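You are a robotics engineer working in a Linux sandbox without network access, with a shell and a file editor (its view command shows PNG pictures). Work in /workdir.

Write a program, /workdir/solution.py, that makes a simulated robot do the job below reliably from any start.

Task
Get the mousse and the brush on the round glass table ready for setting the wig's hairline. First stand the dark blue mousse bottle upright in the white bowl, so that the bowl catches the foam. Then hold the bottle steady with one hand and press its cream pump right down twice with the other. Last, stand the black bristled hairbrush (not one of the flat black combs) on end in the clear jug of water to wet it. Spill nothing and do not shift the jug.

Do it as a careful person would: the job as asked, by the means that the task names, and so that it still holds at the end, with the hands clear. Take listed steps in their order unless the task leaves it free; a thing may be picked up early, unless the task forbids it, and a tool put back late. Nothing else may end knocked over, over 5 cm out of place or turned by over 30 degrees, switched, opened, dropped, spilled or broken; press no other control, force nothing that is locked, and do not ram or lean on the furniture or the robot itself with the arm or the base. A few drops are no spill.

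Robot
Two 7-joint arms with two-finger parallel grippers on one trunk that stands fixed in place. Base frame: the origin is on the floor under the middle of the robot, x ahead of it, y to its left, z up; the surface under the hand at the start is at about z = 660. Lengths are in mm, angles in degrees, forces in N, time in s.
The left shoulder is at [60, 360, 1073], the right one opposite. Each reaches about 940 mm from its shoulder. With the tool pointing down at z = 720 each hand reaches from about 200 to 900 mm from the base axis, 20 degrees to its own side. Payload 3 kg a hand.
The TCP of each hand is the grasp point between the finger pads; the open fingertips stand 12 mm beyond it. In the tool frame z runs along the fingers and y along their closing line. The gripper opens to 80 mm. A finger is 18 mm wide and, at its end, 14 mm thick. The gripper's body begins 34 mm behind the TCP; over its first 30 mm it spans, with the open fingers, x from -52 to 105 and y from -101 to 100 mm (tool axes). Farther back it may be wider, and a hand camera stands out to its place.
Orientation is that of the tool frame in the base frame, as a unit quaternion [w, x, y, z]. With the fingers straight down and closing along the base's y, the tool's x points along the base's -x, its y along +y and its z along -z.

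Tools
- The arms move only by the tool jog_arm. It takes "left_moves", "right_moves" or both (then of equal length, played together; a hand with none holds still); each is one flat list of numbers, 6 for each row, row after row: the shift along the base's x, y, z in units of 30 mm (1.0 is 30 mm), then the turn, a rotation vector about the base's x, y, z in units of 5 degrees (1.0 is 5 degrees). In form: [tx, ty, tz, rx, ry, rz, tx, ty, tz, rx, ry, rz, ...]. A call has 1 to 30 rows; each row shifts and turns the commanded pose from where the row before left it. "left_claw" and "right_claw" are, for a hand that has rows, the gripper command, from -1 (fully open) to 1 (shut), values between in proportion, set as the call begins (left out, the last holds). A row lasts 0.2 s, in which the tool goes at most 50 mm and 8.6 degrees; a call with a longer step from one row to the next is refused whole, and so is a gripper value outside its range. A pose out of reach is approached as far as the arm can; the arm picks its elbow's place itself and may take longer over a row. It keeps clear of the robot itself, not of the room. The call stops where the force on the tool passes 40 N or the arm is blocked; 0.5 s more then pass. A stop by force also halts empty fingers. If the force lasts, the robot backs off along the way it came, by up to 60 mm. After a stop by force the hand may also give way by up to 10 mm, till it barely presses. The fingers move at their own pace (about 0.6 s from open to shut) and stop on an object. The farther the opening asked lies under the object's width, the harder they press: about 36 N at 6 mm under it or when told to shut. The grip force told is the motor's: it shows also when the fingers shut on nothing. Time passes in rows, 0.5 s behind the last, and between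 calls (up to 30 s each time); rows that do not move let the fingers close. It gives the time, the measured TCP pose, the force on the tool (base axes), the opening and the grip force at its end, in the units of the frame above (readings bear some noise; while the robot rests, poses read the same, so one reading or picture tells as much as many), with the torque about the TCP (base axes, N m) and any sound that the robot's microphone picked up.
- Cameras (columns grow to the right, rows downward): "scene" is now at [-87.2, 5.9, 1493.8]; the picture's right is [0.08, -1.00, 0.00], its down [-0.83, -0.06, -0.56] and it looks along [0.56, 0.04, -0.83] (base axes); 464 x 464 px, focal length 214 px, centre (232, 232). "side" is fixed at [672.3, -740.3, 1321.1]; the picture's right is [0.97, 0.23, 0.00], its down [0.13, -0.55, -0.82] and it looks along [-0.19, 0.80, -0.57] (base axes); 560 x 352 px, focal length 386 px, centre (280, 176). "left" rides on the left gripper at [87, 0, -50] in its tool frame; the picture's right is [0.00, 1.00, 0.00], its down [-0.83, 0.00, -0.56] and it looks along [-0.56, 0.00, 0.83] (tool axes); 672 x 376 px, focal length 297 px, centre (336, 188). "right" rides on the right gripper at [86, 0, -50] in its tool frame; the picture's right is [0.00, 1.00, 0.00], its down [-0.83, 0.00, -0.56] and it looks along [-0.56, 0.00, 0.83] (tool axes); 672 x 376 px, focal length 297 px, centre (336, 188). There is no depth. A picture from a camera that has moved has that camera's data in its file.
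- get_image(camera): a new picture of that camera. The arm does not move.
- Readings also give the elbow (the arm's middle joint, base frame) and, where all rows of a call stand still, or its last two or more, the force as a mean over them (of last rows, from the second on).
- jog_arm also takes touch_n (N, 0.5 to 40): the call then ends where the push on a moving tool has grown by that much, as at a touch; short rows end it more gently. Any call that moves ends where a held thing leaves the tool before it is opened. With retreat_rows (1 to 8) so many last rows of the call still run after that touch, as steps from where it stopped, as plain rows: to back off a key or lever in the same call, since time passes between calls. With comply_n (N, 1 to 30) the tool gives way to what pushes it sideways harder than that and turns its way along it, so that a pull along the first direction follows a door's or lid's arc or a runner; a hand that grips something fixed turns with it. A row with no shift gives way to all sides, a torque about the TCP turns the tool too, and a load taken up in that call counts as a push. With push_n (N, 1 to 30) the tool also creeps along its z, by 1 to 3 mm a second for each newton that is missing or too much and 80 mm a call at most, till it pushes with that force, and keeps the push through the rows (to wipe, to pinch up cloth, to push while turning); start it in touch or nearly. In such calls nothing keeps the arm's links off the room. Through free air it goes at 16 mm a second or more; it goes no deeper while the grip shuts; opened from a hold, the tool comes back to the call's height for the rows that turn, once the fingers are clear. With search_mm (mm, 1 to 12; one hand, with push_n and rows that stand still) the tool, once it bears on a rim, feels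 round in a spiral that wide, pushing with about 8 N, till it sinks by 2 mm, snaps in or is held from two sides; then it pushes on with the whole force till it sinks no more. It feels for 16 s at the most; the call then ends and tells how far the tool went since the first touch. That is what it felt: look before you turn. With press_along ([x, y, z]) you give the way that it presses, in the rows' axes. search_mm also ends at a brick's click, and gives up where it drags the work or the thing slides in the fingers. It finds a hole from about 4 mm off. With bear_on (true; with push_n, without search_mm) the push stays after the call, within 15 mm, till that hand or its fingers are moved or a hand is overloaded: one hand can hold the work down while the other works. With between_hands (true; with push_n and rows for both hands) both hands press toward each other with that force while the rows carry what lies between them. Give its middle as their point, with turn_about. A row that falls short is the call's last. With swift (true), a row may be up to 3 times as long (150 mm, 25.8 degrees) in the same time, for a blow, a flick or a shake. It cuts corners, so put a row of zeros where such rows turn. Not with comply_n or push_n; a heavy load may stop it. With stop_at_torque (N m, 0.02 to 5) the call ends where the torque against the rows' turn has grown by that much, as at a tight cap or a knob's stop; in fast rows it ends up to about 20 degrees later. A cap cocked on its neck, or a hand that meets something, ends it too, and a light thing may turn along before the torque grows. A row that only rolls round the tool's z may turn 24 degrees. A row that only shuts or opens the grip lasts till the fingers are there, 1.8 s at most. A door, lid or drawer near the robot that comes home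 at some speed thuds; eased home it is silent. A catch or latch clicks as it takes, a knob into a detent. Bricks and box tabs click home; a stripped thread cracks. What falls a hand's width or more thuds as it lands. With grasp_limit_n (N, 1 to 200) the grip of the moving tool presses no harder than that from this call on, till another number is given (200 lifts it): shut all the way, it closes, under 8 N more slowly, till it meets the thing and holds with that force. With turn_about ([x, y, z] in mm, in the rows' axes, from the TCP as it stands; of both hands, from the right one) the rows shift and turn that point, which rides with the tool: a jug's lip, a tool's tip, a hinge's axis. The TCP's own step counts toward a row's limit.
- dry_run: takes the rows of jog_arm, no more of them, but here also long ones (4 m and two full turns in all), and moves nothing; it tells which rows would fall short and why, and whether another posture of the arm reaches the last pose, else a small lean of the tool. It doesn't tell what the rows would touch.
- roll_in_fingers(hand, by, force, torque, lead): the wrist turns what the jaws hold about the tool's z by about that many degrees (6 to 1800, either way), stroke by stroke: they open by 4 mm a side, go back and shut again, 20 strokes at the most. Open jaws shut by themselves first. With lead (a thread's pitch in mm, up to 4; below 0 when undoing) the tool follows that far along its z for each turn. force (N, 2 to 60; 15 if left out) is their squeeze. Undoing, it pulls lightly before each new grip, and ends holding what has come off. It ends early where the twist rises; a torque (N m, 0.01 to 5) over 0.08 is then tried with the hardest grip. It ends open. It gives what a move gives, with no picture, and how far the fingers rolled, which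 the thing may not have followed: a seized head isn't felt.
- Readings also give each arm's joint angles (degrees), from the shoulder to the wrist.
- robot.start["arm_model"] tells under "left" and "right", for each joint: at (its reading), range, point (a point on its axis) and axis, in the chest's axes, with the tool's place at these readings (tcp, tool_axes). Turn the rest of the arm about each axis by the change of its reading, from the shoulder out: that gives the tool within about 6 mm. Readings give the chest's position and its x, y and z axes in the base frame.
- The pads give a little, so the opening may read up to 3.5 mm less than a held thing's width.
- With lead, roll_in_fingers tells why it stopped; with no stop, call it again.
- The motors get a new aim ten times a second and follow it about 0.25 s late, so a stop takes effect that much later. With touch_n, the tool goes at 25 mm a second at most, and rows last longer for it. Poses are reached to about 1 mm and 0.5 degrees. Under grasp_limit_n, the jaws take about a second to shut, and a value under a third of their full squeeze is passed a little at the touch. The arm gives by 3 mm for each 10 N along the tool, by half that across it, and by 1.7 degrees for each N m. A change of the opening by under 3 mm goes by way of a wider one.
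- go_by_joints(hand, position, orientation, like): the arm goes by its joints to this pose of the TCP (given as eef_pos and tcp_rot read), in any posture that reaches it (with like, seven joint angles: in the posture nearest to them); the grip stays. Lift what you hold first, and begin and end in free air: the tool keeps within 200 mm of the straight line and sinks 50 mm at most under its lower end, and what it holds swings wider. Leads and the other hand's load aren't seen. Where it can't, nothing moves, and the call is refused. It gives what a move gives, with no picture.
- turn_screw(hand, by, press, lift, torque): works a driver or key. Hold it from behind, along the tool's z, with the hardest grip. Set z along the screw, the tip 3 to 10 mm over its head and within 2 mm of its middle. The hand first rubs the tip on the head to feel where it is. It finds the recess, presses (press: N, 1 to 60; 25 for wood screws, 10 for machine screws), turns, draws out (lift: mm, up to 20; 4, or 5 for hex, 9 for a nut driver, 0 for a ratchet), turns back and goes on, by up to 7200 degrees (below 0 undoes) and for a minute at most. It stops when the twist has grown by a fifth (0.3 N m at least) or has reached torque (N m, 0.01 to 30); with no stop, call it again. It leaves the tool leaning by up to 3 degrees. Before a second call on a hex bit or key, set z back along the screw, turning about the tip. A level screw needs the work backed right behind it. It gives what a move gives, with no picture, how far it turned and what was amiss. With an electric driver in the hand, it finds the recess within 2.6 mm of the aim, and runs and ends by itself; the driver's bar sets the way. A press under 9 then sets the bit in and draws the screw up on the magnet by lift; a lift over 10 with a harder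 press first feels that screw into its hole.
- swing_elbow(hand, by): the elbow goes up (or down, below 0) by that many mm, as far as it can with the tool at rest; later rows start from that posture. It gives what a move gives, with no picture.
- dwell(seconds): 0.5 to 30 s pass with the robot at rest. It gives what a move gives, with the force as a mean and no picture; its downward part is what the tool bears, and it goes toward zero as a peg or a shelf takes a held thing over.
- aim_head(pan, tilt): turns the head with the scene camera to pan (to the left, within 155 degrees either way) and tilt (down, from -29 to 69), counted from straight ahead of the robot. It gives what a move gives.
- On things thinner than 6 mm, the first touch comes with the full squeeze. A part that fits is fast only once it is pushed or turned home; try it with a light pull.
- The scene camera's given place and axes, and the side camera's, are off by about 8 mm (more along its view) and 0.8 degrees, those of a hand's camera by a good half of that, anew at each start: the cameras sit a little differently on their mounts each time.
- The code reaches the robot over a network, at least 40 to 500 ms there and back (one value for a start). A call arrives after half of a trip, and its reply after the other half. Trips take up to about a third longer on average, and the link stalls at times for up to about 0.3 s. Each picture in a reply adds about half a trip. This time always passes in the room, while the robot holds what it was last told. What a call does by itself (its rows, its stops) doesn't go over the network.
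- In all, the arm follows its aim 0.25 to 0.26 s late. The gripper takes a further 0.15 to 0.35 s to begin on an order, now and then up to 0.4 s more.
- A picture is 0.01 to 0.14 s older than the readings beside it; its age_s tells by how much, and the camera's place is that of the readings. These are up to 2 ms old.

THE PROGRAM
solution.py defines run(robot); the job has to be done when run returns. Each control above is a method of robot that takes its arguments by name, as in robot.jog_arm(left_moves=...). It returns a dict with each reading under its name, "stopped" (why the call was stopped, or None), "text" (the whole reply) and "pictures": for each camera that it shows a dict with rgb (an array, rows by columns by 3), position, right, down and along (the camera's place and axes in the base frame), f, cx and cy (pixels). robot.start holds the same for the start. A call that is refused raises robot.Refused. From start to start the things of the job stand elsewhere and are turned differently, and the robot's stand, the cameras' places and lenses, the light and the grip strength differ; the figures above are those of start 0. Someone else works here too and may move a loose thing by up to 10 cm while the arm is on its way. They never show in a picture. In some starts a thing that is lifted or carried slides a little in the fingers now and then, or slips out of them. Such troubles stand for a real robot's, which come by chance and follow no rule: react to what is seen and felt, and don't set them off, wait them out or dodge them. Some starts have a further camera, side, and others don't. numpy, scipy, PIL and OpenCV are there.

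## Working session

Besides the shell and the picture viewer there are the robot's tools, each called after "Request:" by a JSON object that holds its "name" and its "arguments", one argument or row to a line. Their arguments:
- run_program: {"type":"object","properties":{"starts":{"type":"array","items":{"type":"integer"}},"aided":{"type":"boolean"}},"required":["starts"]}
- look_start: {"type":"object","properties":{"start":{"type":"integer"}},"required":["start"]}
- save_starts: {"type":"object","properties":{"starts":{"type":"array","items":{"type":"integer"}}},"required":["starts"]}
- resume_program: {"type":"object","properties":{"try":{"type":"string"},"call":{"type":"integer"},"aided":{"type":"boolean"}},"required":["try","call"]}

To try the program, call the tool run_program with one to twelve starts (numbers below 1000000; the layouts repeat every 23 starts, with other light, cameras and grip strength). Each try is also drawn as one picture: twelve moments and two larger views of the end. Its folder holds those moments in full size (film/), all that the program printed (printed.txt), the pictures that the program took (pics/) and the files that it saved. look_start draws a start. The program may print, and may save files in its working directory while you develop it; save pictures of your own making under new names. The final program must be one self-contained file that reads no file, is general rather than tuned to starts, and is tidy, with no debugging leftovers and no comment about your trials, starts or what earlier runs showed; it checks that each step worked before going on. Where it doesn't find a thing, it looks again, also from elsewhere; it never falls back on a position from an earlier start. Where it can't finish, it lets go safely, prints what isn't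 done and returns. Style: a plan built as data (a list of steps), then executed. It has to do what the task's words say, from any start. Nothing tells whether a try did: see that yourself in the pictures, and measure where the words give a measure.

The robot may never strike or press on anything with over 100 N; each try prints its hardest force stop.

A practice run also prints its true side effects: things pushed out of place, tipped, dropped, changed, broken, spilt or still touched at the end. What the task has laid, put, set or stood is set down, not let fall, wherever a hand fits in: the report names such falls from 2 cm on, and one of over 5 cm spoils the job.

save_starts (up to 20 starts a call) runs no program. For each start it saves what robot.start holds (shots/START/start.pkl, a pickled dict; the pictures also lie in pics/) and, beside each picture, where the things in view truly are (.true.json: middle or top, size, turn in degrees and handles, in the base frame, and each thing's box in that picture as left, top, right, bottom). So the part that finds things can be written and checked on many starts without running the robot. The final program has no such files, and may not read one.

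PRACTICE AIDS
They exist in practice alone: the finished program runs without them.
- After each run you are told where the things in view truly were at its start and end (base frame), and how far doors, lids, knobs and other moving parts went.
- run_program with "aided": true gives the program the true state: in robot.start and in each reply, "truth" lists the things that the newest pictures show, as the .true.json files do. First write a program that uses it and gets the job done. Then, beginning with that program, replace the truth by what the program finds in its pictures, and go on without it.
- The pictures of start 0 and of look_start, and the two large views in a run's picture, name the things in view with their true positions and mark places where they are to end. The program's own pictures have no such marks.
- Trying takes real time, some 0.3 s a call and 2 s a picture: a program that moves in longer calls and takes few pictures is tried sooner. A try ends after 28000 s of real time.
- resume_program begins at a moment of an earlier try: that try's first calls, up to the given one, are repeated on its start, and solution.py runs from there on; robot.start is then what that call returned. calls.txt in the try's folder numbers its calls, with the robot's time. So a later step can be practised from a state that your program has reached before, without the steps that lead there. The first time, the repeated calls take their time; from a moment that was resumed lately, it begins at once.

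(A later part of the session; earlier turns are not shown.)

```bash
cd /workdir && ls . dev runs && wc -l dev/*.py && cat dev/p0_head.py dev/p1_motion.py
```

```text
.:
dev
lg.sh
mka.sh
mkt.sh
mont.py
par.sh
pics
runs
shots
solution.py
start0
tab.py
v

dev:
ba.py
base.py
data.py
debug.py
ed.py
f1.py
m.py
offl.py
ov.py
p0_head.py
p1_motion.py
p2_truth.py
p2a_match.py
p2b_shapes.py
p2c_eyes.py
p3_job.py
reach.py
t_rel.py
t_survey.py
truthpose.py
viz.py

runs:
003_start0
004_start0
005_start0
005_start23
005_start46
006_start23
007_start23
008_start0
008_start4
008_start8
009_start0
009_start1
010_start0
010_start1
011_start0
011_start1
012_start1
012_start2
012_start6
013_start2
014_start2
015_start10
015_start11
015_start12
015_start13
015_start3
015_start4
015_start5
015_start7
015_start8
015_start9
   41 dev/ba.py
   71 dev/base.py
   48 dev/data.py
   37 dev/debug.py
   11 dev/ed.py
   13 dev/f1.py
   10 dev/m.py
   28 dev/offl.py
   11 dev/ov.py
  103 dev/p0_head.py
  281 dev/p1_motion.py
   28 dev/p2_truth.py
  158 dev/p2a_match.py
   72 dev/p2b_shapes.py
   51 dev/p2c_eyes.py
  453 dev/p3_job.py
   40 dev/reach.py
   18 dev/t_rel.py
   11 dev/t_survey.py
   13 dev/truthpose.py
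   31 dev/viz.py
 1529 total
"""Stand the mousse in the bowl, pump it twice, and stand the brush in the water jug.

Lengths are in mm, angles in degrees, forces in N. A pose is a 4 x 4 matrix in the base frame.
A thing's own frame has its origin at the end it stands on, with z along its length.
"""
from copy import copy
from dataclasses import dataclass, replace
from itertools import product

import cv2
import numpy as np
from scipy.spatial.transform import Rotation

HANDS = ("left", "right")
OTHER = {"left": "right", "right": "left"}
X, Y, UP = np.eye(3)
TABLE_Z = 660.0
TRAVEL_Z = TABLE_Z + 330.0


class Setback(Exception):
    """A step did not work out; it may be tried again after a new look."""


# ---------------------------------------------------------------- geometry

def unit(v):
    return v / np.maximum(np.linalg.norm(v, axis=-1, keepdims=True), 1e-9)


def heading(angle):
    angle = np.radians(angle)
    return np.stack([np.cos(angle), np.sin(angle), np.zeros_like(angle)], -1)


def pose(position=(0, 0, 0), rotation=np.eye(3)):
    position = np.asarray(position, float)
    out = np.zeros(np.broadcast_shapes(position.shape[:-1], rotation.shape[:-2]) + (4, 4))
    out[..., :3, :3], out[..., :3, 3], out[..., 3, 3] = rotation, position, 1
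    return out


def turn(axis, angle):
    return pose(rotation=Rotation.from_rotvec(np.multiply.outer(angle, axis), degrees=True).as_matrix())


def aimed(z, x):
    """The rotation with this z axis whose x axis lies nearest to x."""
    z = unit(np.asarray(z, float))
    y = unit(np.cross(z, x))
    return np.stack(np.broadcast_arrays(np.cross(y, z), y, z), -1)


def place(poses):
    return poses[..., :3, 3]


def shifted(poses, by):
    return pose(by) @ poses


def raised_to(poses, z):
    return shifted(poses, np.multiply.outer(np.maximum(z - poses[..., 2, 3], 0), UP))


def backed(poses, by):
    return poses @ pose((0, 0, -by))


def carry(poses, points):
    """Points of a pose's own frame, in the base frame."""
    return points @ np.swapaxes(poses[..., :3, :3], -1, -2) + poses[..., None, :3, 3]


def between(a, b):
    """The shift and the rotation vector that lead from pose a to pose b."""
    spin = Rotation.from_matrix(b[..., :3, :3] @ np.swapaxes(a[..., :3, :3], -1, -2))
    return place(b) - place(a), spin.as_rotvec(degrees=True)


def stepped(a, shift, spin):
    return pose(place(a) + shift, Rotation.from_rotvec(spin, degrees=True).as_matrix() @ a[..., :3, :3])


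def apart(a, b):
    """Level distance between the origins of two poses."""
    return np.linalg.norm((place(a) - place(b))[..., :2], axis=-1)


def displacement(a, b):
    """How far a thing's foot or top is moved from one pose to the other."""
    ends = np.array([(0, 0, 0), (0, 0, 170)])
    return np.linalg.norm(carry(a, ends) - carry(b, ends), axis=-1).max(-1)


def angle_between(u, v):
    return np.degrees(np.arccos(np.clip((unit(u) * unit(v)).sum(-1), -1, 1)))


def grid(*axes):
    return np.stack(np.meshgrid(*axes, indexing="ij"), -1).reshape(-1, len(axes)).astype(float)


# ---------------------------------------------------------------- arms and path planning

# Bodies are sets of balls (x, y, z, radius); these are in the tool frame.
HAND_BALLS = np.array([(0, y, z, 25) for y in (-80, -53, -27, 0, 27, 53, 80) for z in (-56, -82)]
                      + [(-36, 0, -60, 22), (92, 0, -62, 22), (58, 0, -85, 12), (0, 0, -135, 46),
                         (0, -72, -128, 30), (0, 72, -120, 24), (0, 0, -190, 50), (0, 0, -245, 50)], float)
FINGERTIP = 12.0
CAMERA_IN_TOOL = pose((87, 0, -50), aimed((-0.562, 0, 0.827), Y))
POSTURES = np.array([[0, 20, 0, 130, 0, 40, 0], [-30, 40, 20, 130, 90, 70, 0], [30, 40, -20, 130, -90, 70, 0],
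                     [0, 20, 0, 130, 0, 10, -160], [-30, 40, 20, 130, 70, 50, -140],
                     [30, 40, -20, 130, -70, 50, -140], [40, 30, 0, 120, 0, 40, 80]], float)


def finger_balls(opening):
    return np.array([(0, side * (opening / 2 + out), z, 11) for side in (-1, 1) for out, z in ((7, 2), (14, -20))])


def camera_pose(eye, target, picture_down):
    """The tool pose that puts the hand's camera at eye, looking at target."""
    along = unit(np.asarray(target, float) - eye)
    return pose(eye, aimed(along, np.cross(picture_down, along))) @ np.linalg.inv(CAMERA_IN_TOOL)


class Arm:
    """Kinematics of one arm, for many postures at once."""

    def __init__(self, start, hand):
        model = start["arm_model"][hand]
        chest = pose(start["chest position"], np.array(start["chest axes"]).T)
        self.hand = hand
        self.zero = np.array(model["at"])
        self.low, self.high = np.array(model["range"]).T
        self.points = carry(chest, np.array(model["point"]))
        self.axes = unit(np.array(model["axis"]) @ chest[:3, :3].T)
        self.tool = chest @ pose(model["tcp"], np.array(model["tool_axes"]).T)

    def forward(self, joints):
        """Tool poses, and a point on and the direction of each joint's axis."""
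        rotation, offset = np.tile(np.eye(3), (len(joints), 1, 1)), 0
        points, axes = [], []
        for point, axis, angle in zip(self.points, self.axes, np.radians(joints - self.zero).T):
            points.append(rotation @ point + offset)
            axes.append(rotation @ axis)
            cross, angle = np.cross(np.eye(3), axis), angle[:, None, None]
            rotation = rotation @ (np.eye(3) + np.sin(angle) * cross + (1 - np.cos(angle)) * (cross @ cross))
            offset = points[-1] - rotation @ point
        return pose(offset, rotation) @ self.tool, np.stack(points, 1), np.stack(axes, 1)

    def solve(self, goals, joints, rounds):
        """Postures near the given ones for the goals, whether they reach them, and their agility."""
        middle, half = (self.high + self.low) / 2, (self.high - self.low) / 2
        for left in range(rounds, 0, -1):
            tools, points, axes = self.forward(joints)
            shift, spin = between(tools, goals)
            error = np.hstack([shift / 300, np.radians(spin)])
            rates = np.concatenate([np.cross(axes, place(tools)[:, None] - points) / 300, axes], 2)
            jacobian = rates.transpose(0, 2, 1)
            off = (joints - middle) / half
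            ease = -(0.01 * off + 0.15 * off ** 7)[..., None] * (left > 2)
            square = jacobian @ rates
            step = (ease + rates @ np.linalg.solve(square + 1e-3 * np.eye(6), error[..., None] - jacobian @ ease))
            step = step[..., 0] / np.maximum(1, np.abs(step).max(1) / 0.35)
            joints = np.clip(joints + np.degrees(step), self.low, self.high)
        return joints, np.abs(error).max(1) < 0.01, np.sqrt(np.abs(np.linalg.eigvalsh(square)[:, 0]))

    def balls(self, joints):
        """Centres and radii of the balls that cover the hand and the arm."""
        tools, points, axes = self.forward(joints)
        shoulder, elbow, wrist = points[:, 0], points[:, 3], points[:, 4]
        links = [(wrist, 58), (wrist + 70 * axes[:, 5], 52), (wrist - 70 * axes[:, 5], 52)]
        links += [(wrist + part * (elbow - wrist), 75) for part in (0.25, 0.5, 0.75, 1)]
        links += [(elbow + part * (shoulder - elbow), 75) for part in (0.3, 0.6)]
        centres = np.concatenate([carry(tools, HAND_BALLS[:, :3]), np.stack([c for c, _ in links], 1)], 1)
        return centres, np.r_[HAND_BALLS[:, 3], [radius for _, radius in links]]


def post_gap(points, centre, radius, top):
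    """Distance of points from an upright cylinder."""
    out = np.linalg.norm(points[..., :2] - centre[:2], axis=-1) - radius
    return corner_gap(out, points[..., 2] - top)


def corner_gap(out, above):
    return np.hypot(np.maximum(out, 0), np.maximum(above, 0)) + np.minimum(np.maximum(out, above), 0)


@dataclass
class Room:
    """What an arm has to keep clear of, besides the table."""
    posts: dict
    far_edge: float
    other_arm: tuple

    def gaps(self, centres, radii, ignore=()):
        """For each set of balls, its distance from each obstacle."""
        x, z = centres[..., 0], centres[..., 2]
        others, other_radii = self.other_arm
        squares = (centres ** 2).sum(-1)[..., None] - 2 * centres @ others.T + (others ** 2).sum(-1)
        gaps = [corner_gap(x - 155, z - 745), x + 10,
                corner_gap(self.far_edge - x, z - TABLE_Z - 105),
                corner_gap(self.far_edge + 70 - x, z - TABLE_Z - 380),
                (np.sqrt(np.abs(squares)) - other_radii).min(-1)]
        gaps += [post_gap(centres, *post) + 1000 * (name in ignore) for name, post in self.posts.items()]
        return np.stack([(gap - radii).min(-1) for gap in gaps], -1)


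@dataclass
class Route:
    hand: str
    option: int
    poses: np.ndarray
    joints: np.ndarray
    cost: float


class Routes:
    """Candidate paths of one arm, grown leg by leg; those that collide or are out of reach drop out."""

    def __init__(self, arm, room, first, postures=POSTURES, opening=80):
        self.arm, self.room, self.fingers = arm, room, finger_balls(opening)
        self.option = np.repeat(np.arange(len(first)), len(postures))
        joints, reached, agility = arm.solve(first[self.option], np.tile(postures, (len(first), 1)), 40)
        self.poses, self.joints = first[self.option, None], joints[:, None]
        self.worries = self.worry(first[self.option], joints, reached, agility, self.fingers, ())
        self.extra = np.zeros(len(joints))
        self.select(np.unique(np.c_[self.option, np.round(joints[:, 4:] / 60), reached], axis=0, return_index=True)[1])
        self.prune()

    @property
    def last(self):
        return self.poses[:, -1]

    @property
    def costs(self):
        return self.worries.sum(1) + self.extra

    def worry(self, tools, joints, reached, agility, load, ignore):
        centres, radii = self.arm.balls(joints)
        over_table = (centres[..., 2] - radii).min(1) - TABLE_Z
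        low = np.concatenate([centres[:, :-3], carry(tools, load[..., :3])], 1)
        low_radii = np.r_[radii[:-3], load.reshape(-1, *load.shape[-2:])[0, :, 3]]
        gaps = np.c_[self.room.gaps(low, low_radii, ignore), over_table]
        slack = np.minimum(joints - self.arm.low, self.arm.high - joints).min(1)
        wrist, elbow = centres[:, len(HAND_BALLS)], centres[:, -3]
        own_side = wrist[:, 1] * np.sign(self.arm.points[0, 1])
        ease = np.c_[gaps / 40, slack / 25, agility / 0.25, (elbow[:, 2] - 950) / 200, 1 + own_side / 330]
        return 10 * np.clip(1 - ease, 0, None) ** 2 + np.where((ease < 0.1) | ~reached[:, None], np.inf, 0)

    def select(self, rows):
        for name in ("option", "poses", "joints", "worries", "extra"):
            setattr(self, name, getattr(self, name)[rows])

    def prune(self, most=None):
        order = np.argsort(self.costs)[:most]
        self.select(order[np.isfinite(self.costs[order])])

    def branch(self, count):
        """Give each route so many copies, and tell for each route which copy it is."""
        self.select(np.repeat(np.arange(len(self.option)), count))
        return np.arange(len(self.option)) % count

    def extend(self, goals, load=None, ignore=()):
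        if not len(goals):
            return
        shift, spin = between(self.last, goals)
        steps = int(max(np.linalg.norm(shift, axis=1).max() / 40, np.linalg.norm(spin, axis=1).max() / 12)) + 1
        joints = self.joints[:, -1]
        for part in np.arange(1, steps + 1) / steps:
            tools = stepped(self.last, part * shift, part * spin)
            joints, reached, agility = self.arm.solve(tools, joints, 4)
            worries = self.worry(tools, joints, reached, agility, self.fingers if load is None else load, ignore)
            self.worries = np.maximum(self.worries, worries)
            if load is not None:
                self.extra = self.extra + worries.sum(1) / steps
        self.extra = self.extra + np.abs(joints - self.joints[:, -1]).max(1) / 150
        self.poses = np.concatenate([self.poses, goals[:, None]], 1)
        self.joints = np.concatenate([self.joints, joints[:, None]], 1)
        self.prune()

    def best(self, count=1):
        self.prune(count)
        return [Route(self.arm.hand, *row) for row in zip(self.option, self.poses, self.joints, self.costs)]


def cheapest(routes, purpose):
    if not routes:
        raise Setback(f"there is no clear way to {purpose}")
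    return min(routes, key=lambda route: route.cost)


class Body:
    """The robot's hands, moved by poses."""

    def __init__(self, robot):
        self.robot, self.state = robot, robot.start
        self.arms = {hand: Arm(robot.start, hand) for hand in HANDS}
        self.aim = {hand: self.tool(hand) for hand in HANDS}

    def tool(self, hand):
        quaternion = np.roll(self.state[f"{hand}_tcp_rot"], -1)
        return pose(self.state[f"{hand}_eef_pos"], Rotation.from_quat(quaternion).as_matrix())

    def joints(self, hand):
        return np.array(self.state[f"{hand}_joint angles"])

    def balls(self, hand, joints=None):
        centres, radii = self.arms[hand].balls((self.joints(hand) if joints is None else joints)[None])
        return centres[0], radii

    def opening(self, hand):
        return self.state[f"{hand}_opening"]

    def upward_force(self, hand):
        return self.state[f"{hand}_ft_force"][2]

    def glide(self, goals, pace=40.0, spin_pace=7.5, **options):
        """Move hands straight to their goals by pace mm a row; tell why it stopped early, if it did."""
        ways = {hand: between(self.aim[hand], goal) for hand, goal in goals.items()}
        rows = int(max(max(np.linalg.norm(shift) / pace, np.linalg.norm(spin) / spin_pace)
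                       for shift, spin in ways.values())) + 1
        for done in range(0, rows, 30):
            moves = {f"{hand}_moves": (np.r_[shift / 30, spin / 5] / rows).tolist() * min(30, rows - done)
                     for hand, (shift, spin) in ways.items()}
            self.state = self.robot.jog_arm(**moves, **options)
            if self.state["stopped"]:
                break
        stopped = self.state["stopped"]
        for hand, goal in goals.items():
            shift, spin = between(self.tool(hand), goal)
            if not stopped and (np.linalg.norm(shift) > 14 or np.linalg.norm(spin) > 5):
                stopped = f"the {hand} hand fell short of its goal"
        self.aim.update({hand: self.tool(hand) for hand in goals} if stopped else goals)
        return stopped

    def move(self, hand, goal, **options):
        stopped = self.glide({hand: goal}, **options)
        if stopped:
            raise Setback(stopped)

    def feel(self, hand, goal, force):
        """Creep toward the goal and tell whether something was touched on the way."""
        return bool(self.glide({hand: goal}, pace=2.0, touch_n=force))

    def grip(self, hand, opening, **options):
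        claw = {f"{hand}_moves": [0.0] * 6, f"{hand}_claw": float(np.clip(1 - opening / 40, -1, 1))}
        self.state = self.robot.jog_arm(**claw, **options)

    def weigh(self, hand):
        self.state = self.robot.dwell(seconds=1.0)
        return -self.upward_force(hand)

    def rise(self, hand):
        """Go up to the travel height, drawing in toward the shoulder if the reach runs out."""
        for inward in (0, 70, 70):
            if self.aim[hand][2, 3] < TRAVEL_Z - 15:
                toward = unit((self.arms[hand].points[0] - place(self.aim[hand])) * (1, 1, 0))
                self.glide({hand: shifted(raised_to(self.aim[hand], TRAVEL_Z), inward * toward)})

    def swing(self, hand, goal, joints, splits=3):
        """Change to a pose and posture high above the things, in several hops if one is too wide."""
        quaternion = np.roll(Rotation.from_matrix(goal[:3, :3]).as_quat(), 1)
        try:
            self.state = self.robot.go_by_joints(hand=hand, position=place(goal).tolist(),
                                                 orientation=quaternion.tolist(), like=joints.tolist())
        except self.robot.Refused as refusal:
            if not splits:
                raise Setback(str(refusal)) from refusal
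            arm, halfway = self.arms[hand], (self.joints(hand) + joints)[None] / 2
            via = raised_to(arm.forward(halfway)[0], TRAVEL_Z)
            self.swing(hand, via[0], arm.solve(via, halfway, 10)[0][0], splits - 1)
            self.swing(hand, goal, joints, splits - 1)
        self.aim[hand] = self.tool(hand) if self.state["stopped"] else goal
        if self.state["stopped"]:
            raise Setback(self.state["stopped"])

    def enter(self, route):
        """Bring an empty hand to the first pose of a route."""
        self.rise(route.hand)
        self.swing(route.hand, route.poses[0], route.joints[0])
```

```bash
cd /workdir && cat dev/p2a_match.py dev/p2b_shapes.py dev/p2c_eyes.py
```

```text
# ---------------------------------------------------------------- matching shapes to pictures

# A shape is an array of marks. Each row holds a point, the outline's direction there, the way the
# surface faces (zero: seen from all sides), a sideways offset for silhouettes, a cue and a weight.
# STEP is an outline that is brighter on its left, TINT one that is bluer there, LINE any outline.
STEP, TINT, LINE, LIGHT, BLUE, YELLOW = range(6)


def marks(points, cue, weight, along=UP, facing=0 * UP, swell=0.0):
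    points = np.atleast_2d(np.asarray(points, float))
    columns = (points, along, facing, np.reshape(swell, (-1, 1)), [cue, weight / len(points)])
    return np.hstack([np.broadcast_to(column, (len(points), np.shape(column)[-1])) for column in columns])


def ring(radius, z, cue, weight, count=24, outward=0):
    spokes = heading(np.arange(count) * 360 / count)
    return marks(radius * spokes + z * UP, cue, weight, np.cross(UP, spokes), outward * spokes)


def stroke(start, end, cue, weight, count=6):
    points = np.linspace(start, end, count)
    return marks(points, cue, weight, unit(points[-1] - points[0]))


def tube(points, radii, cue, weight):
    """The two sides of a round body along these points, as seen from wherever the camera is."""
    along = unit(np.gradient(points, axis=0))
    return np.vstack([marks(points, cue, weight / 2, side * along, swell=radii) for side in (1, -1)])


def spine(low, high, count=5):
    return np.linspace(low * UP, high * UP, count)


def mirrored(*parts):
    """A flat shape made whole from its half at positive y."""
    half = np.vstack(parts)
    return np.r_[half, half * (1, -1, 1, -1, 1, -1, 1, -1, 1, 1, 1, 1)]


def blur(image, sigma):
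    return cv2.GaussianBlur(image, (0, 0), sigma)


def slopes(image, scale):
    """The gradient's x and y, levelled off where it is steeper than scale."""
    dy, dx = np.gradient(image)
    return np.array([dx, dy]) / np.sqrt(dx ** 2 + dy ** 2 + scale ** 2)


class View:
    """A hand camera's picture, its pose, and for each pixel the depth from which the robot hides things."""

    def __init__(self, picture, hand, tool, own_fingers, other_arm):
        self.hand, self.tool, self.own_fingers, self.other_arm = hand, tool, own_fingers, other_arm
        self.reported = pose(picture["position"], np.array([picture["right"], picture["down"], picture["along"]]).T)
        self.focal, self.centre = float(picture["f"]), np.array([picture["cx"], picture["cy"]], np.float32) - 0.5
        self.tones = np.log(picture["rgb"].astype(np.float32) + 12)
        self.camera = self.clear = self.maps = None

    def reset(self, camera):
        self.camera, self.clear, self.maps = camera, np.full(self.tones.shape[:2], 2000, np.float32), {}

    def mount(self, error):
        """Place the camera, given how far it sits from its reported place in the tool frame."""
        self.reset(self.tool @ np.linalg.inv(self.tool @ error) @ self.reported)
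        centres, radii = carry(np.linalg.inv(self.camera), self.other_arm[0]), self.other_arm[1]
        for centre, radius in sorted(zip(centres, radii), key=lambda ball: -ball[0][2]):
            if centre[2] > radius:
                spot = self.pixels(centre).astype(int).tolist()
                cv2.circle(self.clear, spot, int(self.focal * radius / centre[2]), centre[2], -1)
        for part in self.own_fingers:
            corners = carry(np.linalg.inv(self.camera) @ self.tool, part)
            cv2.fillConvexPoly(self.clear, cv2.convexHull(self.pixels(corners).astype(np.int32)), corners[:, 2].min())

    def in_tool_frame(self):
        """The same picture with the tool frame for its world and the fingers left in sight."""
        view = copy(self)
        view.reset(np.linalg.inv(self.tool) @ self.camera)
        return view

    def pixels(self, local):
        """Where points of the camera's frame fall in the picture."""
        return self.centre + self.focal * local[..., :2] / np.maximum(local[..., 2:], 1e-3)

    def cues(self, zoom, slack):
        """Maps of outlines and colours for things shown at zoom px per mm, spread over slack mm."""
        if (zoom, slack) not in self.maps:
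            fine = max(0.9, 0.5 * zoom)
            red, green, blue = np.moveaxis(blur(self.tones, fine), 2, 0)
            grey = (red + green + blue) / 3
            dx, dy = slopes(grey, 0.03 / fine)
            edges = np.dstack([dx, dy, *slopes(blur(blue - red, fine), 0.015 / fine), dx ** 2 - dy ** 2, 2 * dx * dy])
            edges = np.tanh(blur(edges, slack * zoom) * np.float32(1.3 * np.hypot(1, 0.7 * slack * zoom / fine)))
            around = cv2.resize(cv2.medianBlur((40 * grey[::4, ::4]).astype(np.uint8), 61), grey.shape[::-1])
            colours = np.dstack([np.tanh((grey - around.astype(np.float32) / 40) / 0.5),
                                 np.clip((blue - red - 0.15) / 0.3, 0, 1),
                                 np.clip((green - blue - np.abs(red - green) - 0.2) / 0.2, 0, 1)])
            self.maps[zoom, slack] = np.dstack([edges, blur(colours, slack * zoom), self.clear])
        return self.maps[zoom, slack]

    def read(self, shape, poses, slack):
        """For each pose and mark: how well the picture bears the mark out, and how much it has to say on it."""
        local = (np.linalg.inv(self.camera) @ poses).astype(np.float32)
        shape, spin = shape.astype(np.float32), local[:, :3, :3].transpose(0, 2, 1)
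        points, along, facing = carry(local, shape[:, :3]), shape[:, 3:6] @ spin, shape[:, 6:9] @ spin
        round_ = shape[:, 9] != 0
        points[:, round_] += shape[round_, 9:10] * unit(np.cross(points[:, round_], along[:, round_]))
        spots, distances = self.pixels(points), np.linalg.norm(points.mean(1), axis=1, keepdims=True).clip(70, 600)
        tx, ty = np.moveaxis(unit(self.pixels(points + along) - spots), 2, 0)
        maps = self.cues(1.5 ** round(np.log(self.focal / np.median(distances)) / np.log(1.5)), slack)
        dx, dy, tint_x, tint_y, cos2, sin2, *colours, clear = np.moveaxis(
            cv2.remap(maps, spots.clip(-9, 9999), None, cv2.INTER_LINEAR), 2, 0)
        outlines = [dx * ty - dy * tx, tint_x * ty - tint_y * tx, cos2 * (ty ** 2 - tx ** 2) - 2 * sin2 * tx * ty]
        in_sight = (np.abs(points[..., 2]) < clear) & ((facing * points).sum(2) <= 0)
        return np.choose(shape[:, 10].astype(int), outlines + colours), in_sight * (400 / distances.clip(150)) ** 2


def match(shape, poses, views, slack):
    """How well the shape fits the pictures in each pose, 1 at best."""
    scores, weights = [], shape[:, 11]
    for chunk in np.array_split(poses, len(poses) // 1000 + 1):
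        readings = [view.read(shape, chunk, slack) for view in views]
        support = sum(value * say for value, say in readings) / (sum(say for _, say in readings) + 0.2)
        scores.append(support @ weights / np.abs(weights).sum())
    return np.concatenate(scores)


def shortlist(shape, poses, views, count, slack=3.0):
    return poses[np.argsort(-match(shape, poses, views, slack))[:count]]


def climb(score, start, freedom, pivot=0.0):
    """The best pose near the start and its score; freedom spreads the shifts and the turns about a point on z."""
    noise, best = np.random.default_rng(0), start
    for slack, spreads in ((2.0, (1, 0.7, 0.5, 0.35)), (0.8, (0.35, 0.25, 0.17, 0.12, 0.07))):
        for spread in spreads:
            steps = spread * np.array(freedom) * noise.normal(size=(20 * np.count_nonzero(freedom), 6))
            steps[0] = 0
            poses = best @ stepped(pose(pivot * UP), steps[:, :3], steps[:, 3:]) @ pose(-pivot * UP)
            scores = score(poses, slack)
            best = poses[scores.argmax()]
    return best, scores.max()


def best_fit(fits):
    return max(fits, key=lambda fit: fit[1])


def fit_shape(shape, poses, views, freedom, pivot=0.0, tries=4):
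    """Polish the best few distinct candidate poses; give the winner and its score."""
    poses, fits = shortlist(shape, poses, views, None), []
    while len(poses) and len(fits) < tries:
        fits.append(climb(lambda near, slack: match(shape, near, views, slack), poses[0], freedom, pivot))
        poses = poses[displacement(poses, poses[0]) > 25]
    return best_fit(fits)


# ---------------------------------------------------------------- finding the things

TABLE_RADIUS = 455.0
HANGER = heading(np.arange(0, 360, 24))[:, [2, 0, 1]] * (0, 14.5, 21) + 227 * UP
JUG_WALL = np.linspace(40.5, 46, 6)
SHAPES = {name: np.vstack(parts) for name, parts in {
    "table": [ring(TABLE_RADIUS, -4, LINE, 1, 90)],
    "wax stick": [*(ring(23, z, YELLOW, 1, 8, outward=1) for z in (25, 45, 65)),
                  tube(spine(10, 95), 23, STEP, 1), ring(19, 104, STEP, 2, 12, outward=-1)],
    "bowl": [ring(65, 56, STEP, 2), ring(64.5, 56, LINE, 1.5), ring(60, 54, LIGHT, 1, 12)],
    "jug": [ring(47, 113, LINE, 1), ring(41, 53, LINE, 1), ring(40, 1, STEP, 1.5, outward=1),
            tube(spine(5, 95, 6), JUG_WALL, STEP, 1), tube(spine(5, 95, 6), JUG_WALL, LINE, 0.5)],
    "bottle": [*(ring(24, z, BLUE, 1.3, 8, outward=1) for z in (18, 48, 80)),
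               ring(23, 128, LIGHT, 1, 8, outward=1), ring(6, 173, LIGHT, 0.5, 3),
               tube(spine(8, 112, 8), 24.5, LINE, 2), tube(spine(120, 134, 3), 23.5, STEP, 0.7),
               tube(spine(153, 170, 3), 11.5, STEP, 0.7), ring(12, 173, STEP, 1.5, outward=-1),
               ring(24, 118, STEP, 1, outward=1), ring(24.5, 93, STEP, 1, outward=1),
               ring(24.5, 5, LINE, 1, outward=1)],
    "brush": [marks(spine(8, 195, 10), LIGHT, -1), marks(grid((0,), (-11, 11), (10, 40, 70, 100)), LIGHT, -0.5),
              tube(spine(128, 196, 6), np.linspace(6.5, 8, 6), STEP, -1.5), tube(HANGER, 5.3, STEP, -4),
              marks(HANGER[::2], LIGHT, -0.7), marks(spine(221, 233, 3), LIGHT, 0.7),
              mirrored(stroke((0, 16.5, 8), (0, 16.5, 106), LINE, 0.5), stroke((0, 9, 1), (0, 3, 0), LINE, 0.15, 2))],
}.items()}
LEAST_MATCH = {"table": 0.2, "wax stick": 0.4, "bowl": 0.42, "jug": 0.22, "bottle": 0.36, "brush": 0.36}

# The bottle and the brush can stand, lie or lean. Each is sought by a patch of colour that lies
# PATCH_AT from its foot, first at its usual pitch and then at the others.
PATCH_AT = 50.0
PATCHES = {"bottle": ring(10, 0, BLUE, 1, 6), "brush": np.r_[ring(9, 0, LIGHT, -1, 6), ring(36, 0, LIGHT, 1, 8)]}
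HALF_THICKNESS = {"bottle": 24.5, "brush": 5.5}
USUAL_PITCH = {"bottle": 90, "brush": 0}
PITCHES = (-25, -12, 0, 12, 25, 40, 52, 60, 75, 90)


def lying(spots, angles, z, pitch=0.0):
    """Poses of a long thing that points along these headings, pitched up, with its x axis downward."""
    flat = pose(np.c_[spots, np.full(len(spots), z)], aimed(heading(angles), -UP))
    return flat @ turn(Y, -pitch)


def lean(thing):
    return angle_between(thing[..., :3, 2], UP)


def blocked(eyes, points, centres, radii):
    """For each eye and point, whether one of the balls lies between them."""
    rays = points - eyes[:, None]
    length = np.linalg.norm(rays, axis=2, keepdims=True)
    to_ball = centres - eyes[:, None]
    along = (rays / length) @ to_ball.transpose(0, 2, 1)
    miss = (to_ball ** 2).sum(2)[:, None] - along ** 2
    return ((miss < radii ** 2) & (along > 0) & (along < length)).any(2)


def disc(centre, radius, step=7.0):
    spots = grid(*[np.arange(-radius, radius, step)] * 2)
    return centre[:2] + spots[np.linalg.norm(spots, axis=1) < radius]


def fit_standing(name, spots, views):
    return fit_shape(SHAPES[name], pose(np.c_[spots, np.full(len(spots), TABLE_Z)]), views, (4, 4, 0, 0, 0, 0))


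def fit_rod(name, spots, views, pitch):
    z = TABLE_Z + np.abs(heading(pitch)) @ (HALF_THICKNESS[name], PATCH_AT if pitch > 0 else 2 * PATCH_AT, 0)
    patches = shortlist(PATCHES[name], pose(np.c_[spots, np.full(len(spots), z)]), views, 160)
    spots, angles = patches[:, :2, 3], np.arange(0, 360, 5 / max(np.cos(np.radians(pitch)), 0.01))
    poses = lying(np.repeat(spots, len(angles), 0), np.tile(angles, len(spots)), z, pitch) @ pose(-PATCH_AT * UP)
    freedom = {90: (4, 4, 2, 0, 0, 0), 0: (0, 4, 5, 2, 0, 0)}.get(pitch, (5, 5, 5, 3, 3, 0))
    return fit_shape(SHAPES[name], shortlist(SHAPES[name][::3], poses, views, 800), views, freedom, 100)


FINGER_EDGES = mirrored(stroke((9, 49.2, 11), (9, 49.2, -3), STEP, 1), stroke((9, 54, -3), (9, 54, 11), STEP, 1),
                        stroke((9, 53, 12), (9, 50, 12), STEP, 1), stroke((9, 61.5, -12.3), (9, 56, -4.2), STEP, 1))
FINGER_PARTS = [grid((-10, 10), (-1, 15.5), (-6, 13.5)),
                np.r_[grid((-11, 11), (0, 17), (-2,)), grid((-13, 13), (15, 40), (-34,))]]


class Eyes:
    """The cameras on the two hands, and how far each sits from its reported place."""

    def __init__(self, body):
        self.body = body
        self.errors = {hand: pose() for hand in HANDS}

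    def look(self, hands=HANDS):
        return [self.view(hand, self.body.robot.get_image(camera=hand)["pictures"][hand]) for hand in hands]

    def view(self, hand, picture):
        other = OTHER[hand]
        fingers, (centres, radii) = finger_balls(self.body.opening(other)), self.body.balls(other)
        other_arm = np.r_[centres, carry(self.body.tool(other), fingers[:, :3])], np.r_[radii, fingers[:, 3]]
        own_fingers = [(part + self.body.opening(hand) / 2 * Y) * (1, side, 1)
                       for part, side in product(FINGER_PARTS, (-1, 1))]
        view = View(picture, hand, self.body.tool(hand), own_fingers, other_arm)
        view.mount(self.errors[hand])
        return view

    def correct(self, hand, error, views):
        self.errors[hand] = self.errors[hand] @ error
        for view in views:
            view.mount(self.errors[hand])

    def calibrate_places(self, views):
        """Shift each camera so that its open fingers are seen where they are."""
        for hand in HANDS:
            own = [view for view in views if view.hand == hand]
            bare = [view.in_tool_frame() for view in own[:3]]
            across = np.arange(-14, 15, 2)
            shifts = pose(grid(across, across, np.arange(-30, 31, 3)) @ CAMERA_IN_TOOL[:3, :3].T)
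            start = shortlist(FINGER_EDGES, shifts, bare, 1, slack=0.8)
            self.correct(hand, fit_shape(FINGER_EDGES, start, bare, (1.5, 1, 1.5, 0, 0, 0))[0], own)

    def calibrate_turns(self, views, things):
        """Turn each camera about the fingertips so that its pictures agree best on the things."""
        for hand in HANDS:
            own = [view for view in views if view.hand == hand]

            def agreement(errors, slack):
                return sum(match(SHAPES[name], view.tool @ errors @ np.linalg.inv(view.tool) @ thing, [view], slack)
                           for view in own for name, thing in things.items())

            self.correct(hand, climb(agreement, pose(), (0, 0, 0, 0.5, 0.5, 0.5))[0], own)
```

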